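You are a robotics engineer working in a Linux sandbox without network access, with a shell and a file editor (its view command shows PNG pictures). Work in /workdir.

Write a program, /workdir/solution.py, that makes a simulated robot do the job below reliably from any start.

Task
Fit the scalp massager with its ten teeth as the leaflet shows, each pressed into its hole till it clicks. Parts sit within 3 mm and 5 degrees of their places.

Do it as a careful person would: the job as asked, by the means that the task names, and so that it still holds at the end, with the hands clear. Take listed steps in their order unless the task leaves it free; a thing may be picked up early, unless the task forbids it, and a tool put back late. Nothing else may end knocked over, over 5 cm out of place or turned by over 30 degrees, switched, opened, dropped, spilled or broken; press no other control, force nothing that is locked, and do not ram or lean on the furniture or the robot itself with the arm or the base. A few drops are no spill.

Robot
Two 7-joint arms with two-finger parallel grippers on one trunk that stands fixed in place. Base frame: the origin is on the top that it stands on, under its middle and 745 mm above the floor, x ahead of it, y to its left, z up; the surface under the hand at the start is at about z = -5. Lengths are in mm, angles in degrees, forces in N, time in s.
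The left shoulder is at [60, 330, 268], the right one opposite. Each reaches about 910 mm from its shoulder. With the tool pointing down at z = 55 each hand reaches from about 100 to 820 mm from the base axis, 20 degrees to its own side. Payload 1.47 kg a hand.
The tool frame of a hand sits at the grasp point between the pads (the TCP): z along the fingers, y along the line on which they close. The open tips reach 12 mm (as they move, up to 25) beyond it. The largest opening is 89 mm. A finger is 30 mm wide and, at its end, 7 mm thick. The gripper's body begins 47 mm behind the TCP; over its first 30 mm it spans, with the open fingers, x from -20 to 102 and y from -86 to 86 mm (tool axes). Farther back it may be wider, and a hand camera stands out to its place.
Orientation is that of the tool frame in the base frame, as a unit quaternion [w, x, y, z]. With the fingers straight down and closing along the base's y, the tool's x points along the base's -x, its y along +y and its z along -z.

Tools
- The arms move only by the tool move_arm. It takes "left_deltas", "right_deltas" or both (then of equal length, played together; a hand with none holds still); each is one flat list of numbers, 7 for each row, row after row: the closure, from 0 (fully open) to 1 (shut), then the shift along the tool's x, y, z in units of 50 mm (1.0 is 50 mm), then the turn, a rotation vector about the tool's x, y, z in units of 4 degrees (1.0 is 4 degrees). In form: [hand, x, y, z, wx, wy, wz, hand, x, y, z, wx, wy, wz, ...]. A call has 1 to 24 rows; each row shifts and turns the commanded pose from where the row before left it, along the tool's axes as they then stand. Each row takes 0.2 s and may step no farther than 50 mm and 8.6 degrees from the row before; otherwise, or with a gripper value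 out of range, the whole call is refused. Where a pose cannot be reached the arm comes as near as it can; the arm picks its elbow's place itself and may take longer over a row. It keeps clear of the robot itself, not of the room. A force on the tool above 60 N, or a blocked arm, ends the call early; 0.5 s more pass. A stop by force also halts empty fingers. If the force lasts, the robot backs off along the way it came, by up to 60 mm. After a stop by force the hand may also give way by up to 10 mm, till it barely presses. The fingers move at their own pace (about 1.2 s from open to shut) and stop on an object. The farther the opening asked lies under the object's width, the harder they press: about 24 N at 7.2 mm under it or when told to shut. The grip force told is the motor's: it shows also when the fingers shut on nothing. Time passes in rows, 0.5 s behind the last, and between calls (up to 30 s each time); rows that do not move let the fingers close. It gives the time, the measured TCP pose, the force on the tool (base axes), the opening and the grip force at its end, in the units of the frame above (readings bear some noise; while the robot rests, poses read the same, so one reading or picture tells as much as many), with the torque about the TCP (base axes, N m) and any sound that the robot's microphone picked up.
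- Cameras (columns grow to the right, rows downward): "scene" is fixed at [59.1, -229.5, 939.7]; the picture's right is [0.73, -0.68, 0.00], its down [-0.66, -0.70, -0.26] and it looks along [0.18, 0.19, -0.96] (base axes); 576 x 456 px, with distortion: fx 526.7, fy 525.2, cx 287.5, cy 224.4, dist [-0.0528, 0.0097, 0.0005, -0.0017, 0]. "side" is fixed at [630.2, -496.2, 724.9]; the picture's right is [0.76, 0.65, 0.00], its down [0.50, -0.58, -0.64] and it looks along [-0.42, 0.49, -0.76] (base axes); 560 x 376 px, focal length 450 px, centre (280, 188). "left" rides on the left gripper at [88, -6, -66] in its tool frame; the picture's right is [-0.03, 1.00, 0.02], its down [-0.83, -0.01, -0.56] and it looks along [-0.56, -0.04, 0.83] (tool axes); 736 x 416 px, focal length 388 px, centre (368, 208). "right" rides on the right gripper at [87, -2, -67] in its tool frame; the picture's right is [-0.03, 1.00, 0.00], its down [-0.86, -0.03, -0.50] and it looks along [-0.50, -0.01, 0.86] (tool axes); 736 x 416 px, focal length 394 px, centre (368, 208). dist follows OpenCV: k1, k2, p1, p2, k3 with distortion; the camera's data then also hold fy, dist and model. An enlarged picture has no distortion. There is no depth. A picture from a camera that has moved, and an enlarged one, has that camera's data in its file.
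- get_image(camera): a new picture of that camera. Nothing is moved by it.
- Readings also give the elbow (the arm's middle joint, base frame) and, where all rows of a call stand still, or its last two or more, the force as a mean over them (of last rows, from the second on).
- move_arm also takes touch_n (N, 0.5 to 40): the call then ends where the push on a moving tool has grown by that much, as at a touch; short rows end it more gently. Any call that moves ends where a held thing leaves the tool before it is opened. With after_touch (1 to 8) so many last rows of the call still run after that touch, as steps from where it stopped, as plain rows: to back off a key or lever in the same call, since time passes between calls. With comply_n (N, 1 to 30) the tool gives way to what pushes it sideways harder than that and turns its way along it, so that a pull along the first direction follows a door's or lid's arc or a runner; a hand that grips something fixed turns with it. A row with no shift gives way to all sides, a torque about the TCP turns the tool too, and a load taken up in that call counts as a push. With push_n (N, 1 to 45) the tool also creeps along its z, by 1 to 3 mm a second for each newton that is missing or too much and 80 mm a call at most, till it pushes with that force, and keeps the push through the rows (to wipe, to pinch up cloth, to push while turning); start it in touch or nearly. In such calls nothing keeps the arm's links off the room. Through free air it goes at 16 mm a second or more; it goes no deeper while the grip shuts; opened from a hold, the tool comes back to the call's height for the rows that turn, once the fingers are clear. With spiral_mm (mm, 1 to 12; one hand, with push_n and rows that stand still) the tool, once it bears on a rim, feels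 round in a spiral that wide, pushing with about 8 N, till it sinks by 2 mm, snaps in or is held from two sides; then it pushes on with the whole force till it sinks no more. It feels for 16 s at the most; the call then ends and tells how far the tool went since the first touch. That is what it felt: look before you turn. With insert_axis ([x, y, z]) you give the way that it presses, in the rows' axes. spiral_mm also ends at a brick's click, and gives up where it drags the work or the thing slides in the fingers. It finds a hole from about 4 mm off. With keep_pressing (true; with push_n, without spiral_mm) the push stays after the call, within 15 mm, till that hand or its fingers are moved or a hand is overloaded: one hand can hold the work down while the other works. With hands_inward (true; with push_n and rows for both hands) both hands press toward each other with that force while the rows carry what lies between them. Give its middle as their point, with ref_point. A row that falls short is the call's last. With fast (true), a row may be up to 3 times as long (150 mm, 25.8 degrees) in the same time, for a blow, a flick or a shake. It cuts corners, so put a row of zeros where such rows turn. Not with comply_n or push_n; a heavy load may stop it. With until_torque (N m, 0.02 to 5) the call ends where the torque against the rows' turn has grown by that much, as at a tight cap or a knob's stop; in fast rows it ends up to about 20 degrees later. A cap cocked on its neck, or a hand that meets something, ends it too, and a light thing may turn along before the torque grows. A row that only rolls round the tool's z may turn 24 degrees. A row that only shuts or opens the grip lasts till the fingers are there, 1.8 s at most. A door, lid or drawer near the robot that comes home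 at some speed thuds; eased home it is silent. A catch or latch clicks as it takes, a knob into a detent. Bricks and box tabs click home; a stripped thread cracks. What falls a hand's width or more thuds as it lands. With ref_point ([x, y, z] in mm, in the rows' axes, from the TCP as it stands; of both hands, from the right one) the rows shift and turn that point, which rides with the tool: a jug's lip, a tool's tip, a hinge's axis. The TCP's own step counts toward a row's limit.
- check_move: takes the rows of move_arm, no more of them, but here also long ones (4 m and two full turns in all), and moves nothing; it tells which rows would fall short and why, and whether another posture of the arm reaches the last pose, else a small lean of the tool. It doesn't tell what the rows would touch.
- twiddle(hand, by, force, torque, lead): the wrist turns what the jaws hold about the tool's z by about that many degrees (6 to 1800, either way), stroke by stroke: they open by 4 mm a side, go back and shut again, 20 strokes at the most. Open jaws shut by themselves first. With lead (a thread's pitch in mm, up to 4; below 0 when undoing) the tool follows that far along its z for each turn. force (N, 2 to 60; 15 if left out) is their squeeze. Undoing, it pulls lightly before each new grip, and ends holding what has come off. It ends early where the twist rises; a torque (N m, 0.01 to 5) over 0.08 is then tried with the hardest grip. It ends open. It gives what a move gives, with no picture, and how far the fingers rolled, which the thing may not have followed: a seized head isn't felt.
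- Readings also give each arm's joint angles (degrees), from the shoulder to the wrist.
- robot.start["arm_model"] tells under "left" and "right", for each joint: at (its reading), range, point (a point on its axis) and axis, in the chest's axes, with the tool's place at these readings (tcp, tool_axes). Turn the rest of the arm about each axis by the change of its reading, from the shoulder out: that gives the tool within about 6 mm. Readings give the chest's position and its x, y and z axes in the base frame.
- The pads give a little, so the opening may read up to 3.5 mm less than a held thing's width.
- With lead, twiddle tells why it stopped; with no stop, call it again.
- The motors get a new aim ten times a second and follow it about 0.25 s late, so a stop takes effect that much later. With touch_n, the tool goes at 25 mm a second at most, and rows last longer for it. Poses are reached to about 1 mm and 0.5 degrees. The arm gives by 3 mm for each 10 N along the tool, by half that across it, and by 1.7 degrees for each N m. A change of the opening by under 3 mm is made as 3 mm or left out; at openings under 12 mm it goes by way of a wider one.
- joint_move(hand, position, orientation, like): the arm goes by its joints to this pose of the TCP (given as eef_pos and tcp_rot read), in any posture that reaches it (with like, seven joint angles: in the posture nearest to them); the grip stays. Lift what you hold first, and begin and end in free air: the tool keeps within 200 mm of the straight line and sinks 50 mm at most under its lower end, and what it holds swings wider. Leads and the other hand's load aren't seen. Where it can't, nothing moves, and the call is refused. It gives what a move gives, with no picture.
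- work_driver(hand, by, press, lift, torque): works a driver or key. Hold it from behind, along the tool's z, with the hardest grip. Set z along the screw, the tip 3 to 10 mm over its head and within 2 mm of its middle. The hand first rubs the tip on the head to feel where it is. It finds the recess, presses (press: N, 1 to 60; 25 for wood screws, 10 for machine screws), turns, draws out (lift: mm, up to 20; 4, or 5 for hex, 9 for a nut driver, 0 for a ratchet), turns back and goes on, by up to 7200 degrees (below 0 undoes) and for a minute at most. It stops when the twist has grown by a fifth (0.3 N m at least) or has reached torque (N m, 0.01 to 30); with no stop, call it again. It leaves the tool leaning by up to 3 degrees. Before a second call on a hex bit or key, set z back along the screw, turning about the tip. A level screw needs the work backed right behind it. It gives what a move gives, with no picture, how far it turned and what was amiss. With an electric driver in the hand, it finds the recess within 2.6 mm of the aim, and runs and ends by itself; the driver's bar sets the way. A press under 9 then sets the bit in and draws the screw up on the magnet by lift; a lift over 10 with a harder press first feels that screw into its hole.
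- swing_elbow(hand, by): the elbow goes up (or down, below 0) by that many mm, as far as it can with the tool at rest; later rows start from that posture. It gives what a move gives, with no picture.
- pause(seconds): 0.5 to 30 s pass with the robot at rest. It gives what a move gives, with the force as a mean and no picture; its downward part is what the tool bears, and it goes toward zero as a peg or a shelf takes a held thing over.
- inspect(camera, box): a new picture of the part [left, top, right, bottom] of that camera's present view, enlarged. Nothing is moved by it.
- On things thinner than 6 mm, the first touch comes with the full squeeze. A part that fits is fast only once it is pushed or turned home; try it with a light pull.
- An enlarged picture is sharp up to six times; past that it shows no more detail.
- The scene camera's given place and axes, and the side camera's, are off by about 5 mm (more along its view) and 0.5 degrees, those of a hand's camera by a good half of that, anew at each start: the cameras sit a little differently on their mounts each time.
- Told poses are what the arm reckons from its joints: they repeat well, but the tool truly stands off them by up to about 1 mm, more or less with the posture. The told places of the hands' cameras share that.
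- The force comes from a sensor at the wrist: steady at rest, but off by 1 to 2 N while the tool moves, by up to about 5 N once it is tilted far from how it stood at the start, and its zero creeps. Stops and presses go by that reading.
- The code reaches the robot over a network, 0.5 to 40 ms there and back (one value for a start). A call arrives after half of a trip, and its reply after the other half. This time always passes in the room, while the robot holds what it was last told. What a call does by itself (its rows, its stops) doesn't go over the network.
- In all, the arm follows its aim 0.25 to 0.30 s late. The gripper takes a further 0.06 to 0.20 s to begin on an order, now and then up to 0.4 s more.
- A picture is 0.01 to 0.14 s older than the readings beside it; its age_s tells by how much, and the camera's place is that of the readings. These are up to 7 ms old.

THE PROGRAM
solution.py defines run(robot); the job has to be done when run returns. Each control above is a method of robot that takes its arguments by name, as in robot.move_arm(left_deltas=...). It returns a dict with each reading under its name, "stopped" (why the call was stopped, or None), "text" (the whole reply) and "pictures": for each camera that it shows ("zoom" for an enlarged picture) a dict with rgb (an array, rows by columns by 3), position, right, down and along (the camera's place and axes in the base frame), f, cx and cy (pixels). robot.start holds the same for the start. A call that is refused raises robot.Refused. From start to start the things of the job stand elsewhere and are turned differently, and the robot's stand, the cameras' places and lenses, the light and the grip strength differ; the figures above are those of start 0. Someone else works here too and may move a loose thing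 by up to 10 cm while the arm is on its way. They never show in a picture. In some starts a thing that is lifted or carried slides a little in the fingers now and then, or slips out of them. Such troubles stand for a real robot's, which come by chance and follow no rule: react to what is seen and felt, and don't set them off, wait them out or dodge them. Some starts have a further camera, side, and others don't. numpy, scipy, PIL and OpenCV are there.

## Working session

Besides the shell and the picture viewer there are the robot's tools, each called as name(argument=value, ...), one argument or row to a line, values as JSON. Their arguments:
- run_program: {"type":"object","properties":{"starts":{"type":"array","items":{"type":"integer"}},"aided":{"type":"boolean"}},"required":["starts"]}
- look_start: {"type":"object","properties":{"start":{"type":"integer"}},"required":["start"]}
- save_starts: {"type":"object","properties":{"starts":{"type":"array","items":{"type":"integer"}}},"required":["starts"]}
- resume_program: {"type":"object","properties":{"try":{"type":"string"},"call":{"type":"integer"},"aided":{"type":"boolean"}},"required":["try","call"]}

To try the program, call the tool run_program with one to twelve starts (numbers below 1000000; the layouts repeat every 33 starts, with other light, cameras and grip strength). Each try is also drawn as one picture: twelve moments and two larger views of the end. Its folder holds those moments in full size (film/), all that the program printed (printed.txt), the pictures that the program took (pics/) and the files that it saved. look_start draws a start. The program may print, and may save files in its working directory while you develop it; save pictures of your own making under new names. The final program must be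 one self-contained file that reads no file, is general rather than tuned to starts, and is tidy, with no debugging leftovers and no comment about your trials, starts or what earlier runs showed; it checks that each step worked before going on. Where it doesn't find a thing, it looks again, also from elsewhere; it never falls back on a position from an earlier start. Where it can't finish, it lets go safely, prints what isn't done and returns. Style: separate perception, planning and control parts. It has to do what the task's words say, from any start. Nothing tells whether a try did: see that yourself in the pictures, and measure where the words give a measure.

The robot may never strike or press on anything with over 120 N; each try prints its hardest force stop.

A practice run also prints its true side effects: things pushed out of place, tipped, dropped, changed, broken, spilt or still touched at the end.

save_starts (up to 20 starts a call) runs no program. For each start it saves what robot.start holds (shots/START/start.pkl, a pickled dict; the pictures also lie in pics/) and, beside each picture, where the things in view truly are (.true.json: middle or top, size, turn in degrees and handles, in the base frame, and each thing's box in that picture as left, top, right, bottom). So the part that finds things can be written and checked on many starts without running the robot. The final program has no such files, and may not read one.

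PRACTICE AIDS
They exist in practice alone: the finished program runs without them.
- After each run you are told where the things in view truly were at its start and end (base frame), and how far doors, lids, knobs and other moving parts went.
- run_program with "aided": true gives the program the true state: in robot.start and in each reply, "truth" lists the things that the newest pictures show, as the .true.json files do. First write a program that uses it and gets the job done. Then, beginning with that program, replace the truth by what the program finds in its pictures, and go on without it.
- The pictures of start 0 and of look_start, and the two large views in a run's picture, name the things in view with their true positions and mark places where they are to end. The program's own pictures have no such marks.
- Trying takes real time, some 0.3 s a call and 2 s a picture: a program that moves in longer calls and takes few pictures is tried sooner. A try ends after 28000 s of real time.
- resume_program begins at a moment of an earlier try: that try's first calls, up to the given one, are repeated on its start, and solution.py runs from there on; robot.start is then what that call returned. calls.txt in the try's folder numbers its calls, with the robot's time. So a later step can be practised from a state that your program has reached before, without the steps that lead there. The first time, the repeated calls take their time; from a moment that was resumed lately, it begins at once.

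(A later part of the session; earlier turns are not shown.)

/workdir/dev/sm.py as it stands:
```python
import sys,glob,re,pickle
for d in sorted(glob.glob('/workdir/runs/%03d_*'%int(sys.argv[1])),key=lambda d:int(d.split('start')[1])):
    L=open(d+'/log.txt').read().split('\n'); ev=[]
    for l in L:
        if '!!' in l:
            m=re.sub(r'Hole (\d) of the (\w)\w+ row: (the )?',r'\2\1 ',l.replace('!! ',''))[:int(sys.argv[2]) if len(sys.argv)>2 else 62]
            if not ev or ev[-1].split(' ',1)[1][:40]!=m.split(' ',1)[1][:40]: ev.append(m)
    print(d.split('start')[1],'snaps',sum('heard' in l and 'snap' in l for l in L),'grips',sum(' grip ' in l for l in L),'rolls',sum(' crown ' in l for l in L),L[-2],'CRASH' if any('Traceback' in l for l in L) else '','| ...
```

run_program(
  starts=[4,7,10,12,13,15,18,27],
  aided=true,
)

```text
start 4: the program ran to its end; ended at 797 s after 1012 calls; force stops 0; side effects: none; picture: runs/016_start4/film.png
truly, at the start (base frame, mm): long wooden tooth middle [232.0, 310.0, 29.0], turned 83.0 degrees; medium wooden tooth middle [261.0, -87.0, 25.0], turned 15.0 degrees; short wooden tooth middle [211.0, 378.0, -3.0], turned -12.0 degrees; medium wooden tooth middle [270.0, -42.0, 25.0], turned 85.0 degrees; long wooden tooth middle [206.0, 348.0, 29.0], turned 84.0 degrees; long wooden tooth middle [253.0, 351.0, 29.0], turned -95.0 degrees; medium wooden tooth middle [181.0, -74.0, 25.0], turned -7.0 degrees; short wooden tooth middle [278.0, 348.0, -3.0], turned 84.0 degrees; medium wooden tooth middle [217.0, -103.0, 25.0], turned -135.0 degrees; long wooden tooth middle [226.0, -58.0, 29.0], turned 9.0 degrees; small steel beaker middle [95.0, 737.0, 19.0], turned -57.0 degrees; orange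 rice basket middle [0.0, 718.0, 12.0], turned -141.0 degrees; leaflet middle [492.0, 99.0, 118.0], turned -75.0 degrees; teal soaking cup middle [101.0, 884.0, 16.0], turned -97.0 degrees; muslin middle [218.0, 619.0, 13.0], its own corners [[299.0, 569.0, -7.0], [269.0, 680.0, -6.0], [165.0, 669.0, -7.0], [190.0, 493.0, -7.0]], 21% lying open; yellow coarse sieve middle [-113.0, 800.0, 4.0], turned -120.0 degrees
truly, at the end (base frame, mm): long wooden tooth middle [197.0, 218.0, 30.0], turned 18.0 degrees; medium wooden tooth middle [225.0, 154.0, 26.0], turned -71.0 degrees; short wooden tooth middle [199.0, 181.0, 22.0], turned -116.0 degrees; medium wooden tooth middle [223.0, 191.0, 26.0], turned 134.0 degrees; long wooden tooth middle [200.0, 143.0, 30.0], turned -4.0 degrees; long wooden tooth middle [226.0, 135.0, 30.0], turned 177.0 degrees; medium wooden tooth middle [198.0, 199.0, 26.0], turned 145.0 degrees; short wooden tooth middle [224.0, 172.0, 22.0], turned 176.0 degrees; medium wooden tooth middle [200.0, 162.0, 26.0], turned 78.0 degrees; long wooden tooth middle [222.0, 210.0, 30.0], turned 43.0 degrees; wooden massager back middle [213.0, 131.0, 4.0], turned -87.0 degrees; green rubber mat middle [210.0, 128.0, -6.0], turned -86.0 degrees; tooth rack middle [207.0, 328.0, 2.0], turned -86.0 degrees; tooth rack middle [232.0, -77.0, 2.0], turned -70.0 degrees; leaflet middle [492.0, 99.0, 118.0], turned -75.0 degrees
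Hole 1 of the near row: the tooth's top is out of reach.

start 7: the program ran to its end; ended at 511 s after 373 calls; force stops 0; side effects: none; picture: runs/016_start7/film.png
truly, at the start (base frame, mm): long wooden tooth middle [211.0, 372.0, 31.0], turned -35.0 degrees; medium wooden tooth middle [264.0, 302.0, 27.0], turned 156.0 degrees; short wooden tooth middle [228.0, -80.0, 23.0], turned -156.0 degrees; medium wooden tooth middle [248.0, -126.0, 27.0], turned 176.0 degrees; long wooden tooth middle [257.0, 352.0, 31.0], turned 168.0 degrees; long wooden tooth middle [178.0, -73.0, 31.0], turned -158.0 degrees; medium wooden tooth middle [304.0, 331.0, 27.0], turned 11.0 degrees; short wooden tooth middle [325.0, 286.0, -3.0], turned 52.0 degrees; medium wooden tooth middle [279.0, -88.0, 27.0], turned -75.0 degrees; long wooden tooth middle [197.0, -119.0, 31.0], turned 60.0 degrees; leaflet middle [506.0, 93.0, 119.0], turned -91.0 degrees; muslin middle [312.0, 607.0, 13.0], its own corners [[384.0, 544.0, -8.0], [373.0, 658.0, -7.0], [269.0, 665.0, -8.0], [263.0, 487.0, -8.0]], 21% lying open; tooth rack middle [249.0, 332.0, 2.0], turned -114.0 degrees; wooden massager back middle [235.0, 112.0, 4.0], turned -101.0 degrees; green rubber mat middle [235.0, 111.0, -6.0], turned -101.0 degrees; tooth rack middle [225.0, -101.0, 2.0], turned -98.0 degrees
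truly, at the end (base frame, mm): long wooden tooth middle [226.0, 128.0, 32.0], turned -150.0 degrees; medium wooden tooth middle [230.0, 148.0, 28.0], turned 69.0 degrees; short wooden tooth middle [234.0, 168.0, 24.0], turned -136.0 degrees; medium wooden tooth middle [254.0, 133.0, 28.0], turned 44.0 degrees; long wooden tooth middle [242.0, 207.0, 32.0], turned 66.0 degrees; long wooden tooth middle [266.0, 192.0, 32.0], turned -151.0 degrees; medium wooden tooth middle [238.0, 187.0, 28.0], turned -89.0 degrees; short wooden tooth middle [258.0, 152.0, 24.0], turned -14.0 degrees; medium wooden tooth middle [262.0, 172.0, 28.0], turned -57.0 degrees; long wooden tooth middle [250.0, 113.0, 32.0], turned -87.0 degrees; wooden massager back middle [236.0, 112.0, 4.0], turned -102.0 degrees; green rubber mat middle [235.0, 111.0, -6.0], turned -101.0 degrees; tooth rack middle [247.0, 333.0, 2.0], turned -114.0 degrees; tooth rack middle [225.0, -101.0, 2.0], turned -98.0 degrees; leaflet middle [506.0, 93.0, 119.0], turned -91.0 degrees; muslin middle [312.0, 607.0, 13.0], its own corners [[384.0, 544.0, -8.0], [373.0, 658.0, -7.0], [269.0, 665.0, -8.0], [263.0, 487.0, -8.0]], 21% lying open

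start 10: the program ran to its end; ended at 687 s after 540 calls; force stops 0; side effects: none; picture: runs/016_start10/film.png
truly, at the start (base frame, mm): long wooden tooth middle [54.0, -172.0, 33.0], turned 8.0 degrees; medium wooden tooth middle [193.0, 196.0, 28.0], turned -17.0 degrees; short wooden tooth middle [-1.0, 205.0, -1.0], turned 172.0 degrees; medium wooden tooth middle [151.0, -198.0, 28.0], turned -93.0 degrees; long wooden tooth middle [165.0, 236.0, 33.0], turned -40.0 degrees; long wooden tooth middle [116.0, -231.0, 33.0], turned -100.0 degrees; medium wooden tooth middle [215.0, 239.0, 28.0], turned -24.0 degrees; short wooden tooth middle [90.0, 209.0, -1.0], turned 109.0 degrees; medium wooden tooth middle [68.0, -219.0, 28.0], turned 80.0 degrees; long wooden tooth middle [103.0, -185.0, 33.0], turned 56.0 degrees; muslin middle [243.0, 475.0, 15.0], its own corners [[310.0, 407.0, -6.0], [306.0, 522.0, -5.0], [203.0, 536.0, -6.0], [186.0, 358.0, -6.0]], 21% lying open; leaflet middle [384.0, 9.0, 117.0], turned -82.0 degrees; tooth rack middle [166.0, 215.0, 3.0], turned -86.0 degrees; orange rice basket middle [59.0, 618.0, 14.0], turned -75.0 degrees
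truly, at the end (base frame, mm): long wooden tooth middle [155.0, 8.0, 33.0], turned -128.0 degrees; medium wooden tooth middle [156.0, 68.0, 29.0], turned 116.0 degrees; short wooden tooth middle [156.0, 48.0, 25.0], turned -31.0 degrees; medium wooden tooth middle [130.0, 78.0, 29.0], turned 131.0 degrees; long wooden tooth middle [156.0, 88.0, 33.0], turned 94.0 degrees; long wooden tooth middle [129.0, 19.0, 33.0], turned -71.0 degrees; medium wooden tooth middle [155.0, 28.0, 29.0], turned -116.0 degrees; short wooden tooth middle [130.0, 58.0, 25.0], turned -121.0 degrees; medium wooden tooth middle [130.0, 39.0, 29.0], turned -70.0 degrees; long wooden tooth middle [131.0, 98.0, 33.0], turned 73.0 degrees; wooden massager back middle [142.0, 5.0, 6.0], turned -91.0 degrees; green rubber mat middle [141.0, 3.0, -5.0], turned -90.0 degrees; tooth rack middle [166.0, 215.0, 3.0], turned -86.0 degrees; leaflet middle [384.0, 9.0, 117.0], turned -82.0 degrees; tooth rack middle [97.0, -205.0, 3.0], turned -105.0 degrees; muslin middle [243.0, 475.0, 15.0], its own corners [[310.0, 407.0, -6.0], [306.0, 522.0, -5.0], [203.0, 536.0, -6.0], [186.0, 358.0, -6.0]], 21% lying open

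start 12: the program ran to its end; ended at 157 s after 116 calls; force stops 0; side effects: none; picture: runs/016_start12/film.png
truly, at the start (base frame, mm): long wooden tooth middle [272.0, 91.0, 34.0], turned 42.0 degrees; medium wooden tooth middle [291.0, -324.0, 30.0], turned 9.0 degrees; short wooden tooth middle [205.0, 148.0, 0.0], turned -77.0 degrees; medium wooden tooth middle [239.0, 127.0, 30.0], turned 143.0 degrees; long wooden tooth middle [288.0, 137.0, 34.0], turned -169.0 degrees; long wooden tooth middle [339.0, -313.0, 34.0], turned -122.0 degrees; medium wooden tooth middle [355.0, -267.0, 30.0], turned 149.0 degrees; short wooden tooth middle [237.0, 55.0, 0.0], turned -97.0 degrees; medium wooden tooth middle [306.0, -278.0, 30.0], turned 144.0 degrees; long wooden tooth middle [257.0, -289.0, 34.0], turned -31.0 degrees; leaflet middle [535.0, -146.0, 128.0], turned -85.0 degrees; tooth rack middle [310.0, -298.0, 5.0], turned -77.0 degrees; tooth rack middle [243.0, 107.0, 5.0], turned -79.0 degrees; wooden massager back middle [266.0, -93.0, 7.0], turned -82.0 degrees; green rubber mat middle [266.0, -94.0, -3.0], turned -82.0 degrees; muslin middle [236.0, 397.0, 16.0], its own corners [[321.0, 353.0, -4.0], [282.0, 461.0, -4.0], [179.0, 442.0, -4.0], [218.0, 269.0, -4.0]], 21% lying open
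truly, at the end (base frame, mm): long wooden tooth middle [272.0, 91.0, 34.0], turned 42.0 degrees; medium wooden tooth middle [291.0, -324.0, 30.0], turned 9.0 degrees; short wooden tooth middle [273.0, -48.0, 27.0], turned 159.0 degrees; medium wooden tooth middle [239.0, 127.0, 30.0], turned 143.0 degrees; long wooden tooth middle [288.0, 137.0, 34.0], turned -169.0 degrees; long wooden tooth middle [339.0, -313.0, 34.0], turned -122.0 degrees; medium wooden tooth middle [355.0, -267.0, 30.0], turned 149.0 degrees; short wooden tooth middle [236.0, 47.0, 0.0], turned -94.0 degrees; medium wooden tooth middle [306.0, -278.0, 30.0], turned 144.0 degrees; long wooden tooth middle [257.0, -289.0, 34.0], turned -31.0 degrees; tooth rack middle [243.0, 107.0, 5.0], turned -79.0 degrees; wooden massager back middle [266.0, -93.0, 7.0], turned -82.0 degrees; green rubber mat middle [266.0, -94.0, -3.0], turned -82.0 degrees; leaflet middle [535.0, -146.0, 128.0], turned -85.0 degrees; tooth rack middle [310.0, -298.0, 5.0], turned -77.0 degrees; muslin middle [236.0, 397.0, 16.0], its own corners [[321.0, 353.0, -4.0], [282.0, 461.0, -4.0], [179.0, 442.0, -4.0], [218.0, 269.0, -4.0]], 21% lying open
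Hole 3 of the near row: no short tooth is in reach.

start 13: the program ran to its end; ended at 631 s after 471 calls; force stops 0; side effects: none; picture: runs/016_start13/film.png
truly, at the start (base frame, mm): long wooden tooth middle [249.0, -103.0, 34.0], turned 53.0 degrees; medium wooden tooth middle [163.0, -72.0, 30.0], turned -117.0 degrees; short wooden tooth middle [235.0, 296.0, 2.0], turned -9.0 degrees; medium wooden tooth middle [277.0, 373.0, 30.0], turned -34.0 degrees; long wooden tooth middle [323.0, 366.0, 34.0], turned 66.0 degrees; long wooden tooth middle [215.0, -131.0, 34.0], turned -48.0 degrees; medium wooden tooth middle [293.0, 332.0, 30.0], turned 82.0 degrees; short wooden tooth middle [346.0, 318.0, 2.0], turned 84.0 degrees; medium wooden tooth middle [206.0, -88.0, 30.0], turned -115.0 degrees; long wooden tooth middle [171.0, -116.0, 34.0], turned 120.0 degrees; leaflet middle [467.0, 185.0, 130.0], turned -99.0 degrees; muslin middle [378.0, 607.0, 19.0], its own corners [[443.0, 536.0, -2.0], [444.0, 651.0, -1.0], [341.0, 669.0, -2.0], [317.0, 492.0, -2.0]], 21% lying open; wooden massager back middle [269.0, 123.0, 9.0], turned -98.0 degrees; green rubber mat middle [269.0, 122.0, 0.0], turned -98.0 degrees; tooth rack middle [200.0, -106.0, 7.0], turned -110.0 degrees; tooth rack middle [274.0, 354.0, 7.0], turned -100.0 degrees
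truly, at the end (base frame, mm): long wooden tooth middle [300.0, 196.0, 35.0], turned 74.0 degrees; medium wooden tooth middle [297.0, 178.0, 31.0], turned -111.0 degrees; short wooden tooth middle [294.0, 160.0, 27.0], turned 151.0 degrees; medium wooden tooth middle [269.0, 155.0, 31.0], turned -129.0 degrees; long wooden tooth middle [278.0, 209.0, 35.0], turned -79.0 degrees; long wooden tooth middle [288.0, 124.0, 35.0], turned -177.0 degrees; medium wooden tooth middle [275.0, 191.0, 31.0], turned -32.0 degrees; short wooden tooth middle [272.0, 173.0, 27.0], turned -40.0 degrees; medium wooden tooth middle [291.0, 142.0, 31.0], turned 87.0 degrees; long wooden tooth middle [266.0, 137.0, 35.0], turned -40.0 degrees; wooden massager back middle [275.0, 123.0, 9.0], turned -99.0 degrees; green rubber mat middle [269.0, 122.0, 0.0], turned -98.0 degrees; leaflet middle [467.0, 185.0, 130.0], turned -99.0 degrees; tooth rack middle [274.0, 354.0, 7.0], turned -100.0 degrees; muslin middle [378.0, 607.0, 19.0], its own corners [[443.0, 536.0, -2.0], [444.0, 651.0, -1.0], [341.0, 669.0, -2.0], [317.0, 492.0, -2.0]], 21% lying open; tooth rack middle [200.0, -106.0, 7.0], turned -110.0 degrees
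Hole 2 of the far row: the right arm was stopped on its way (stopped in row 3 (right hand): the arm was blocked (forearm on something outsid

start 15: the program ran to its end; ended at 596 s after 446 calls; force stops 0; side effects: none; picture: runs/016_start15/film.png
truly, at the start (base frame, mm): long wooden tooth middle [261.0, 402.0, 37.0], turned -136.0 degrees; medium wooden tooth middle [241.0, -40.0, 33.0], turned 148.0 degrees; short wooden tooth middle [299.0, 364.0, 4.0], turned 53.0 degrees; medium wooden tooth middle [220.0, 2.0, 33.0], turned 112.0 degrees; long wooden tooth middle [225.0, 431.0, 37.0], turned -170.0 degrees; long wooden tooth middle [289.0, -43.0, 37.0], turned 95.0 degrees; medium wooden tooth middle [270.0, 448.0, 33.0], turned 17.0 degrees; short wooden tooth middle [185.0, 454.0, 4.0], turned 160.0 degrees; medium wooden tooth middle [268.0, -1.0, 33.0], turned 56.0 degrees; long wooden tooth middle [316.0, -5.0, 37.0], turned 154.0 degrees; leaflet middle [534.0, 218.0, 133.0], turned -88.0 degrees; orange rice basket middle [44.0, 798.0, 21.0], turned -76.0 degrees; small steel beaker middle [187.0, 821.0, 26.0], turned -143.0 degrees; tooth rack middle [266.0, -22.0, 9.0], turned -94.0 degrees; yellow coarse sieve middle [-40.0, 870.0, 12.0], turned -58.0 degrees; muslin middle [264.0, 701.0, 21.0], its own corners [[344.0, 650.0, 0.0], [315.0, 761.0, 1.0], [211.0, 751.0, 0.0], [235.0, 575.0, 0.0]], 21% lying open
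truly, at the end (base frame, mm): long wooden tooth middle [240.0, 300.0, 39.0], turned -118.0 degrees; medium wooden tooth middle [242.0, 243.0, 35.0], turned -105.0 degrees; short wooden tooth middle [266.0, 253.0, 31.0], turned -104.0 degrees; medium wooden tooth middle [267.0, 234.0, 35.0], turned 24.0 degrees; long wooden tooth middle [242.0, 224.0, 39.0], turned 73.0 degrees; long wooden tooth middle [268.0, 215.0, 39.0], turned -39.0 degrees; medium wooden tooth middle [266.0, 272.0, 35.0], turned -131.0 degrees; short wooden tooth middle [241.0, 262.0, 31.0], turned -82.0 degrees; medium wooden tooth middle [240.0, 281.0, 35.0], turned -153.0 degrees; long wooden tooth middle [265.0, 292.0, 39.0], turned -51.0 degrees; wooden massager back middle [255.0, 211.0, 12.0], turned -88.0 degrees; green rubber mat middle [253.0, 209.0, 2.0], turned -87.0 degrees; tooth rack middle [232.0, 412.0, 9.0], turned -69.0 degrees; tooth rack middle [266.0, -22.0, 9.0], turned -94.0 degrees; leaflet middle [534.0, 218.0, 133.0], turned -88.0 degrees
Hole 3 of the far row: the left arm fell short of its goal.

start 18: the program ran to its end; ended at 33 s after 29 calls; force stops 1, the hardest at 69 N; side effects: none; picture: runs/016_start18/film.png
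truly, at the start (base frame, mm): long wooden tooth middle [178.0, -106.0, 30.0], turned -24.0 degrees; medium wooden tooth middle [199.0, 374.0, 26.0], turned 67.0 degrees; short wooden tooth middle [241.0, 413.0, -4.0], turned -114.0 degrees; medium wooden tooth middle [270.0, 322.0, 26.0], turned 80.0 degrees; long wooden tooth middle [164.0, -58.0, 30.0], turned -38.0 degrees; long wooden tooth middle [300.0, 362.0, 30.0], turned 147.0 degrees; medium wooden tooth middle [213.0, -71.0, 26.0], turned 131.0 degrees; short wooden tooth middle [192.0, 303.0, -4.0], turned 173.0 degrees; medium wooden tooth middle [219.0, 329.0, 26.0], turned -176.0 degrees; long wooden tooth middle [250.0, 368.0, 30.0], turned 149.0 degrees; leaflet middle [458.0, 12.0, 131.0], turned -83.0 degrees; orange rice basket middle [184.0, 777.0, 11.0], turned -65.0 degrees; yellow coarse sieve middle [82.0, 872.0, 3.0], turned -118.0 degrees; small steel beaker middle [293.0, 774.0, 18.0], turned -106.0 degrees; wooden massager back middle [212.0, 146.0, 3.0], turned -101.0 degrees; green rubber mat middle [212.0, 145.0, -7.0], turned -101.0 degrees
truly, at the end (base frame, mm): long wooden tooth middle [178.0, -106.0, 30.0], turned -24.0 degrees; medium wooden tooth middle [199.0, 374.0, 26.0], turned 67.0 degrees; short wooden tooth middle [241.0, 413.0, -4.0], turned -114.0 degrees; medium wooden tooth middle [270.0, 322.0, 26.0], turned 80.0 degrees; long wooden tooth middle [164.0, -58.0, 30.0], turned -38.0 degrees; long wooden tooth middle [300.0, 362.0, 30.0], turned 147.0 degrees; medium wooden tooth middle [213.0, -71.0, 26.0], turned 131.0 degrees; short wooden tooth middle [192.0, 303.0, -4.0], turned 173.0 degrees; medium wooden tooth middle [219.0, 329.0, 26.0], turned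 -176.0 degrees; long wooden tooth middle [250.0, 368.0, 30.0], turned 149.0 degrees; tooth rack middle [159.0, -79.0, 1.0], turned -105.0 degrees; green rubber mat middle [212.0, 145.0, -7.0], turned -101.0 degrees; wooden massager back middle [212.0, 146.0, 3.0], turned -101.0 degrees; leaflet middle [458.0, 12.0, 131.0], turned -83.0 degrees; tooth rack middle [247.0, 347.0, 1.0], turned -97.0 degrees
Trying again: the left arm fell short of its goal.
Trying again: the left arm was stopped on its way (stopped in row 5 (right hand): the force on the tool passed its limit at 69 N (the readin
Trying again: the right arm fell short of its goal.
CRASH Setback('the left arm fell short of its goal')

start 27: the program ran to its end; ended at 697 s after 544 calls; force stops 0; side effects: none; picture: runs/016_start27/film.png
truly, at the start (base frame, mm): long wooden tooth middle [210.0, -8.0, 37.0], turned -93.0 degrees; medium wooden tooth middle [246.0, 439.0, 33.0], turned -145.0 degrees; short wooden tooth middle [258.0, 392.0, 4.0], turned -8.0 degrees; medium wooden tooth middle [150.0, 419.0, 33.0], turned -124.0 degrees; long wooden tooth middle [198.0, 429.0, 37.0], turned -62.0 degrees; long wooden tooth middle [166.0, 464.0, 37.0], turned -77.0 degrees; medium wooden tooth middle [224.0, 37.0, 33.0], turned 34.0 degrees; short wooden tooth middle [89.0, 454.0, 4.0], turned -97.0 degrees; medium wooden tooth middle [258.0, 3.0, 33.0], turned 127.0 degrees; long wooden tooth middle [214.0, 474.0, 37.0], turned 101.0 degrees; leaflet middle [487.0, 181.0, 131.0], turned -89.0 degrees; orange rice basket middle [4.0, 811.0, 19.0], turned -125.0 degrees; muslin middle [191.0, 723.0, 20.0], its own corners [[275.0, 678.0, 0.0], [238.0, 787.0, 0.0],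 [135.0, 769.0, 0.0], [171.0, 595.0, 0.0]], 21% lying open; small steel beaker middle [46.0, 883.0, 26.0], turned -53.0 degrees; yellow coarse sieve middle [-102.0, 805.0, 10.0], turned -73.0 degrees; teal soaking cup middle [106.0, 944.0, 21.0], turned -107.0 degrees
truly, at the end (base frame, mm): long wooden tooth middle [259.0, 239.0, 38.0], turned 121.0 degrees; medium wooden tooth middle [229.0, 305.0, 34.0], turned -66.0 degrees; short wooden tooth middle [257.0, 278.0, 30.0], turned 19.0 degrees; medium wooden tooth middle [232.0, 266.0, 34.0], turned 120.0 degrees; long wooden tooth middle [233.0, 247.0, 38.0], turned -179.0 degrees; long wooden tooth middle [228.0, 325.0, 38.0], turned -73.0 degrees; medium wooden tooth middle [255.0, 297.0, 34.0], turned 38.0 degrees; short wooden tooth middle [231.0, 286.0, 30.0], turned -101.0 degrees; medium wooden tooth middle [258.0, 258.0, 34.0], turned -31.0 degrees; long wooden tooth middle [254.0, 316.0, 38.0], turned 105.0 degrees; wooden massager back middle [246.0, 235.0, 11.0], turned -87.0 degrees; green rubber mat middle [242.0, 230.0, 1.0], turned -85.0 degrees; tooth rack middle [194.0, 449.0, 9.0], turned 102.0 degrees; leaflet middle [487.0, 181.0, 131.0], turned -89.0 degrees; tooth rack middle [253.0, 23.0, 9.0], turned 104.0 degrees
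Trying again: the left arm fell short of its goal.
```

```bash
cd /workdir/dev; python sm.py 16
```

```text
4 snaps 10 grips 11 rolls 6 #1012 real 973.4 cpu 145.0  | #496 n1 tooth's top is out of reach.
7 snaps 10 grips 10 rolls 0 #373 real 498.5 cpu 37.3  | 
10 snaps 10 grips 11 rolls 2 #540 real 665.7 cpu 68.6  | 
12 snaps 1 grips 2 rolls 2 #116 real 164.8 cpu 23.5  | #116 n3 no short tooth is in reach.
13 snaps 10 grips 12 rolls 1 #471 real 602.3 cpu 43.9  | #166 f2 right arm was stopped on its way (stopped in row 3 (ri
15 snaps 10 grips 10 rolls 0 #446 real 606.5 cpu 59.3  | #32 f3 left arm fell short of its goal.
18 snaps 0 grips 0 rolls 0 #29 real 46.5 cpu 11.0 CRASH | #16 Trying again: the left arm fell short of its goal. | #20 Trying again: the left arm was stopped on its way (stopped | #24 Trying again: the right arm fell short of its goal.
27 snaps 10 grips 12 rolls 0 #544 real 712.4 cpu 74.6  | #27 Trying again: the left arm fell short of its goal.
```

```bash
cd /workdir; wc -l src/*; cat src/00_head.py src/05_geometry.py src/10_models.py
```

```text
    27 src/00_head.py
   102 src/05_geometry.py
   188 src/10_models.py
   190 src/20_view.py
   162 src/30_find.py
   202 src/40_measure.py
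   550 src/50_plan.py
   174 src/60_rig.py
   621 src/70_job.py
  2216 total
"""Fit the ten teeth of the scalp massager, in the leaflet's order.

The file has three parts: perception (models fitted to the pictures), planning
(grasps, viewpoints and routes that are in reach and clear of things) and
control (the moves, and the job with its checks). Units: mm, degrees, N.
"""

import itertools
import math
from dataclasses import dataclass, field, replace

import cv2
import numpy as np
from scipy import ndimage
from scipy.spatial.transform import Rotation

UP = np.array([0.0, 0.0, 1.0])

# Colour directions in which a thing differs from what lies around it.
DARKER = np.array([-1.0, -1.0, -1.0])
REDDER = np.array([1.0, -0.5, -0.5])
ANY_COLOUR = np.zeros(3)
# Brightness and two hue differences, weighted as they count toward an edge.
EDGE_COLOURS = np.array([[1 / 3, 1 / 3, 1 / 3], [1.2, -1.2, 0], [0.6, 0.6, -1.2]]).T
FAINT_EDGE = 0.012


# ======================================================================
# Geometry
# ======================================================================

def unit(v):
    v = np.asarray(v, float)
    return v / np.maximum(np.linalg.norm(v, axis=-1, keepdims=True), 1e-9)


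def heading(yaw, pitch=0.0):
    """Unit vector with that bearing and elevation."""
    a, b = np.broadcast_arrays(np.radians(yaw), np.radians(pitch))
    return np.stack([np.cos(a) * np.cos(b), np.sin(a) * np.cos(b), np.sin(b)], -1)


def bearing(v):
    v = np.asarray(v, float)
    return np.degrees(np.arctan2(v[..., 1], v[..., 0]))


def wrap(angle):
    return (angle + 180.0) % 360.0 - 180.0


def rotation(vector):
    """Rotation matrices of rotation vectors given in degrees."""
    return Rotation.from_rotvec(vector, degrees=True).as_matrix()


def turn_between(a, b):
    """Rotation vector of the shortest turn that takes direction a to b."""
    axis = np.cross(a, b)
    angle = np.arctan2(np.linalg.norm(axis, axis=-1), np.sum(a * b, -1))
    return unit(axis) * np.degrees(angle)[..., None]


class Frame:
    """A placement: origin, axes (as columns) and a size factor."""

    def __init__(self, origin, axes=np.eye(3), scale=1.0):
        self.origin, self.axes, self.scale = np.asarray(origin, float), axes, scale

    @classmethod
    def flat(cls, x, y, z, yaw, scale=1.0):
        return cls([x, y, z], rotation(UP * yaw), scale)

    @classmethod
    def along(cls, origin, axis, scale=1.0):
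        """A frame whose z axis is the given direction."""
        z = unit(axis)
        x = unit(np.cross(np.eye(3)[np.argmin(np.abs(z))], z))
        return cls(origin, np.column_stack([x, np.cross(z, x), z]), scale)

    @property
    def yaw(self):
        return float(bearing(self.axes[:, 0]))

    @property
    def axis(self):
        return self.axes[:, 2]

    def out(self, points):
        return self.origin + self.scale * np.asarray(points, float) @ self.axes.T

    def into(self, points):
        return (np.asarray(points, float) - self.origin) @ self.axes / self.scale

    def carry(self, inner):
        """Where a frame that is given inside this one stands outside it."""
        return Frame(self.out(inner.origin), self.axes @ inner.axes, self.scale * inner.scale)

    def relative(self, outer):
        """The reverse of carry."""
        return Frame(self.into(outer.origin), self.axes.T @ outer.axes, outer.scale / self.scale)

    def moved(self, step):
        """Shifted by step[:3], turned by step[3:6] and grown by the share step[6]."""
        return Frame(self.origin + step[:3], rotation(step[3:6]) @ self.axes,
                     self.scale * (1.0 + step[6]))


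def freedoms(shifts=(), turns=(), growth=0.0):
    """Steps for Frame.moved, each as large as the uncertainty that it stands for."""
    steps = [[*v, 0, 0, 0, 0] for v in shifts] + [[0, 0, 0, *v, 0] for v in turns]
    return np.array(steps + [[0] * 6 + [growth]] * bool(growth), float)


def corners(box):
    return np.array(list(itertools.product(*np.transpose(box))), float)


def rings(profile, centre=(0.0, 0.0)):
    """Points on a solid of revolution with the given (height, radius) profile."""
    circle = heading(np.arange(0, 360, 7.5))
    return np.vstack([circle * r + [centre[0], centre[1], z] for z, r in profile])


def grid(*ranges):
    """All combinations of the values, as one flat array for each range."""
    return [g.ravel().astype(float) for g in np.meshgrid(*ranges, indexing="ij")]


# ======================================================================
# Models of the things (at their nominal size) and of the hand
# ======================================================================

# A tooth's frame sits at the tip of its peg, with z toward its round top.
TOOTH_LENGTH = {"short": 39.0, "medium": 47.0, "long": 55.0}
TOOTH_RADIUS = 5.0
TOOTH_TAPER = 1.2
PEG_LENGTH = 9.0
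FREE_DEPTH = 6.5        # a peg slides in about this far before it has to be pressed

# The massager's frame sits in the middle of its top, with x toward the handle.
# The rows are named as in the leaflet's figures, where the handle is on the right.
MASSAGER_HEIGHT = 16.0
MAT_HEIGHT = 4.0
LEAFLET_STEPS = [
    ("short", [("far", 3), ("near", 3)]),
    ("medium", [("far", 2), ("far", 4)]),
    ("medium", [("near", 2), ("near", 4)]),
    ("long", [("far", 1), ("far", 5)]),
    ("long", [("near", 1), ("near", 5)]),
]

# A rack's frame sits in the middle of its top, with x along its long side.
RACK_HEIGHT = 19.0

# The leaflet's frame sits in the middle of its lower edge, with y up the page.
LEAFLET_SLOPE = 60.0
LEAFLET_BOX = ((-212, 0, -170), (212, 305, 0))
LEAFLET_FIGURES = np.array([(-155, 188, 0), (-45, 168, 0), (54, 163, 0), (163, 175, 0),
                            (-155, 44, 0), (-53, 47, 0), (50, 62, 0), (146, 63, 0)], float)

FINGER_HALF_WIDTH = 15.7
FINGER_THICKNESS = 7.0
FULL_OPENING = 89.0
PICK_OPENING = 24.0
RELEASE_OPENING = 14.5
PAD_GIVE = 0.7


def tooth_solids(kind):
    top = TOOTH_LENGTH[kind]
    return [rings([(0, 2.0), (1.5, 3.5), (PEG_LENGTH, 3.5)]),
            rings([(PEG_LENGTH, 5.23), (top - 2.8, 4.55), (top - 1.6, 4.3), (top - 0.7, 3.65),
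                   (top - 0.2, 2.9), (top, 2.0)])]


def massager_solids():
    """Head and handle: slabs with rounded edges."""
    head = [(-105.2, 12.5), (-104.7, 16), (-103.2, 19.2), (-101, 21.7), (-98, 23.7), (-95, 24.7),
            (-92, 25), (6, 25), (10, 24.5), (14, 23), (30, 14.2), (37, 12.5)]
    handle = [(30, 12.2), (85, 15.3), (92, 14.3), (99, 11), (103.5, 6.5), (105.2, 2)]
    solids = []
    for half in (head, handle):
        ring = np.array(half + [(x, -y) for x, y in half[::-1]], float)
        way = unit(np.roll(ring, -1, 0) - ring) + unit(ring - np.roll(ring, 1, 0))
        inward = unit(way)[:, ::-1] * [1, -1]
        levels = [(0, 4), (-0.3, 2.5), (-1.2, 1.2), (-2.5, 0.3), (-4, 0), (-12, 0), (-13.5, 0.3),
                  (-14.8, 1.2), (-16, 4)]
        solids.append(np.vstack([np.c_[ring + inset * inward, np.full(len(ring), z)]
                                 for z, inset in levels]))
    return solids


def tip_reach(opening):
    """How far the finger tips stand beyond the TCP; they swing on 55 mm links."""
    sideways = opening / 2 - 8.9
    return math.sqrt(55.0 ** 2 - sideways ** 2) - 30.1


def hand_boxes(opening):
    """Boxes round the hand in the tool frame; the first four are the fingers."""
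    tip, half, wide = tip_reach(opening), opening / 2, FINGER_HALF_WIDTH
    boxes = []
    for thick, low, high in ((FINGER_THICKNESS, tip - 18, tip), (12.5, tip - 50, tip - 18)):
        boxes += [((-wide, half, low), (wide, half + thick, high)),
                  ((-wide, -half - thick, low), (wide, -half, high))]
    knuckle, body = half + 36, 51 + 0.4 * opening
    return np.array(boxes + [
        ((-20, -knuckle, -50), (20, knuckle, tip - 47)), ((-20, -body, -105), (20, body, -47)),
        ((-39, -52, -150), (39, 52, -68)), ((-45, -45, -200), (45, 45, -150)),
        ((70, -22, -92), (106, 22, -47)), ((35, -12, -112), (90, 12, -66))])


@dataclass(eq=False)
class Tooth:
    kind: str
    frame: Frame

    @property
    def length(self):
        return TOOTH_LENGTH[self.kind] * self.frame.scale

    def below_top(self, depth):
        return self.frame.origin + (self.length - depth) * self.frame.axis

    @property
    def middle(self):
        return self.below_top(self.length / 2)

    def solids(self):
        return [self.frame.out(solid) for solid in tooth_solids(self.kind)]

    def balls(self):
        """The tooth as a chain of spheres (x, y, z, radius)."""
        top = TOOTH_LENGTH[self.kind]
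        height = np.linspace(3.5, top - 3.8, 12)
        radius = np.interp(height, [8, 12, top], [3.5, 5.2, 4.6]) * self.frame.scale
        return np.c_[self.frame.out(height[:, None] * UP), radius]


@dataclass(eq=False)
class Holder:
    """The massager or a rack: a block with holes, some of which hold a tooth."""
    frame: Frame
    filled: dict = field(default_factory=dict)
    holes, bore, boxes, body = {}, 0.0, [], []

    def mouth(self, hole):
        return self.frame.out(self.holes[hole])

    def seated(self, hole, kind=None):
        """The tooth that stands, or would stand, in a hole."""
        seat = self.frame.carry(Frame(self.holes[hole] - PEG_LENGTH * UP))
        return Tooth(kind or self.filled[hole], seat)

    def teeth(self):
        return [self.seated(hole) for hole in self.filled]

    def corners(self):
        return [self.frame.out(corners(box)) for box in self.boxes]


class Massager(Holder):
    holes = {(row, i + 1): np.array([first + 19.0 * i, y, 0.0])
             for row, first, y in (("far", -79.1, 12.5), ("near", -88.6, -12.5)) for i in range(5)}
    bore = 3.68
    boxes = [((-105, -25, -16), (25, 25, 0)), ((25, -16, -16), (106, 16, 0))]
    body = massager_solids()


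class Rack(Holder):
    holes = dict(enumerate(np.array([(-48, 20, 0), (0, 20, 0), (48, 20, 0), (-24, -20, 0), (24, -20, 0)])))
    bore = 4.15
    boxes = [((-61.8, -35.8, -13), (61.8, 35.8, 0)), ((-65, -40, -18), (65, 40, -13))]
    body = [corners(box) for box in boxes]


@dataclass
class Scene:
    """What is known of the things on the table."""
    table: float = -5.0
    scale: float = 1.0
    work: Frame = None      # where the massager lay at first
    massager: Holder = None
    mat: tuple = None
    leaflet: Frame = None
    racks: list = field(default_factory=list)
    loose: list = field(default_factory=list)

    def holders(self):
        return ([self.massager] if self.massager else []) + self.racks

    def teeth(self, without=None):
        teeth = self.loose + [tooth for holder in self.holders() for tooth in holder.teeth()]
        return [t for t in teeth
                if without is None or np.linalg.norm(t.middle - without.middle) > 6]

    def blocks(self):
        """(frame, box) of all that a tooth may lie on."""
        blocks = [(holder.frame, box) for holder in self.holders() for box in holder.boxes]
        return blocks + ([self.mat] if self.mat else [])

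    def ground(self, point):
        """Height of the surface under a point."""
        height = self.table
        for frame, (low, high) in self.blocks():
            local = frame.into(point)
            if np.all(local[:2] > low[:2]) and np.all(local[:2] < high[:2]):
                height = max(height, frame.out(high)[2])
        return height

    def lying(self, kind, middle, yaw):
        """A tooth that lies flat on what is under that point, with its top toward the yaw."""
        axis = heading(yaw, -TOOTH_TAPER)
        middle = np.r_[middle[:2], self.ground(middle) + TOOTH_RADIUS * self.scale]
        return Tooth(kind, Frame.along(middle - axis * TOOTH_LENGTH[kind] * self.scale / 2, axis, self.scale))
```

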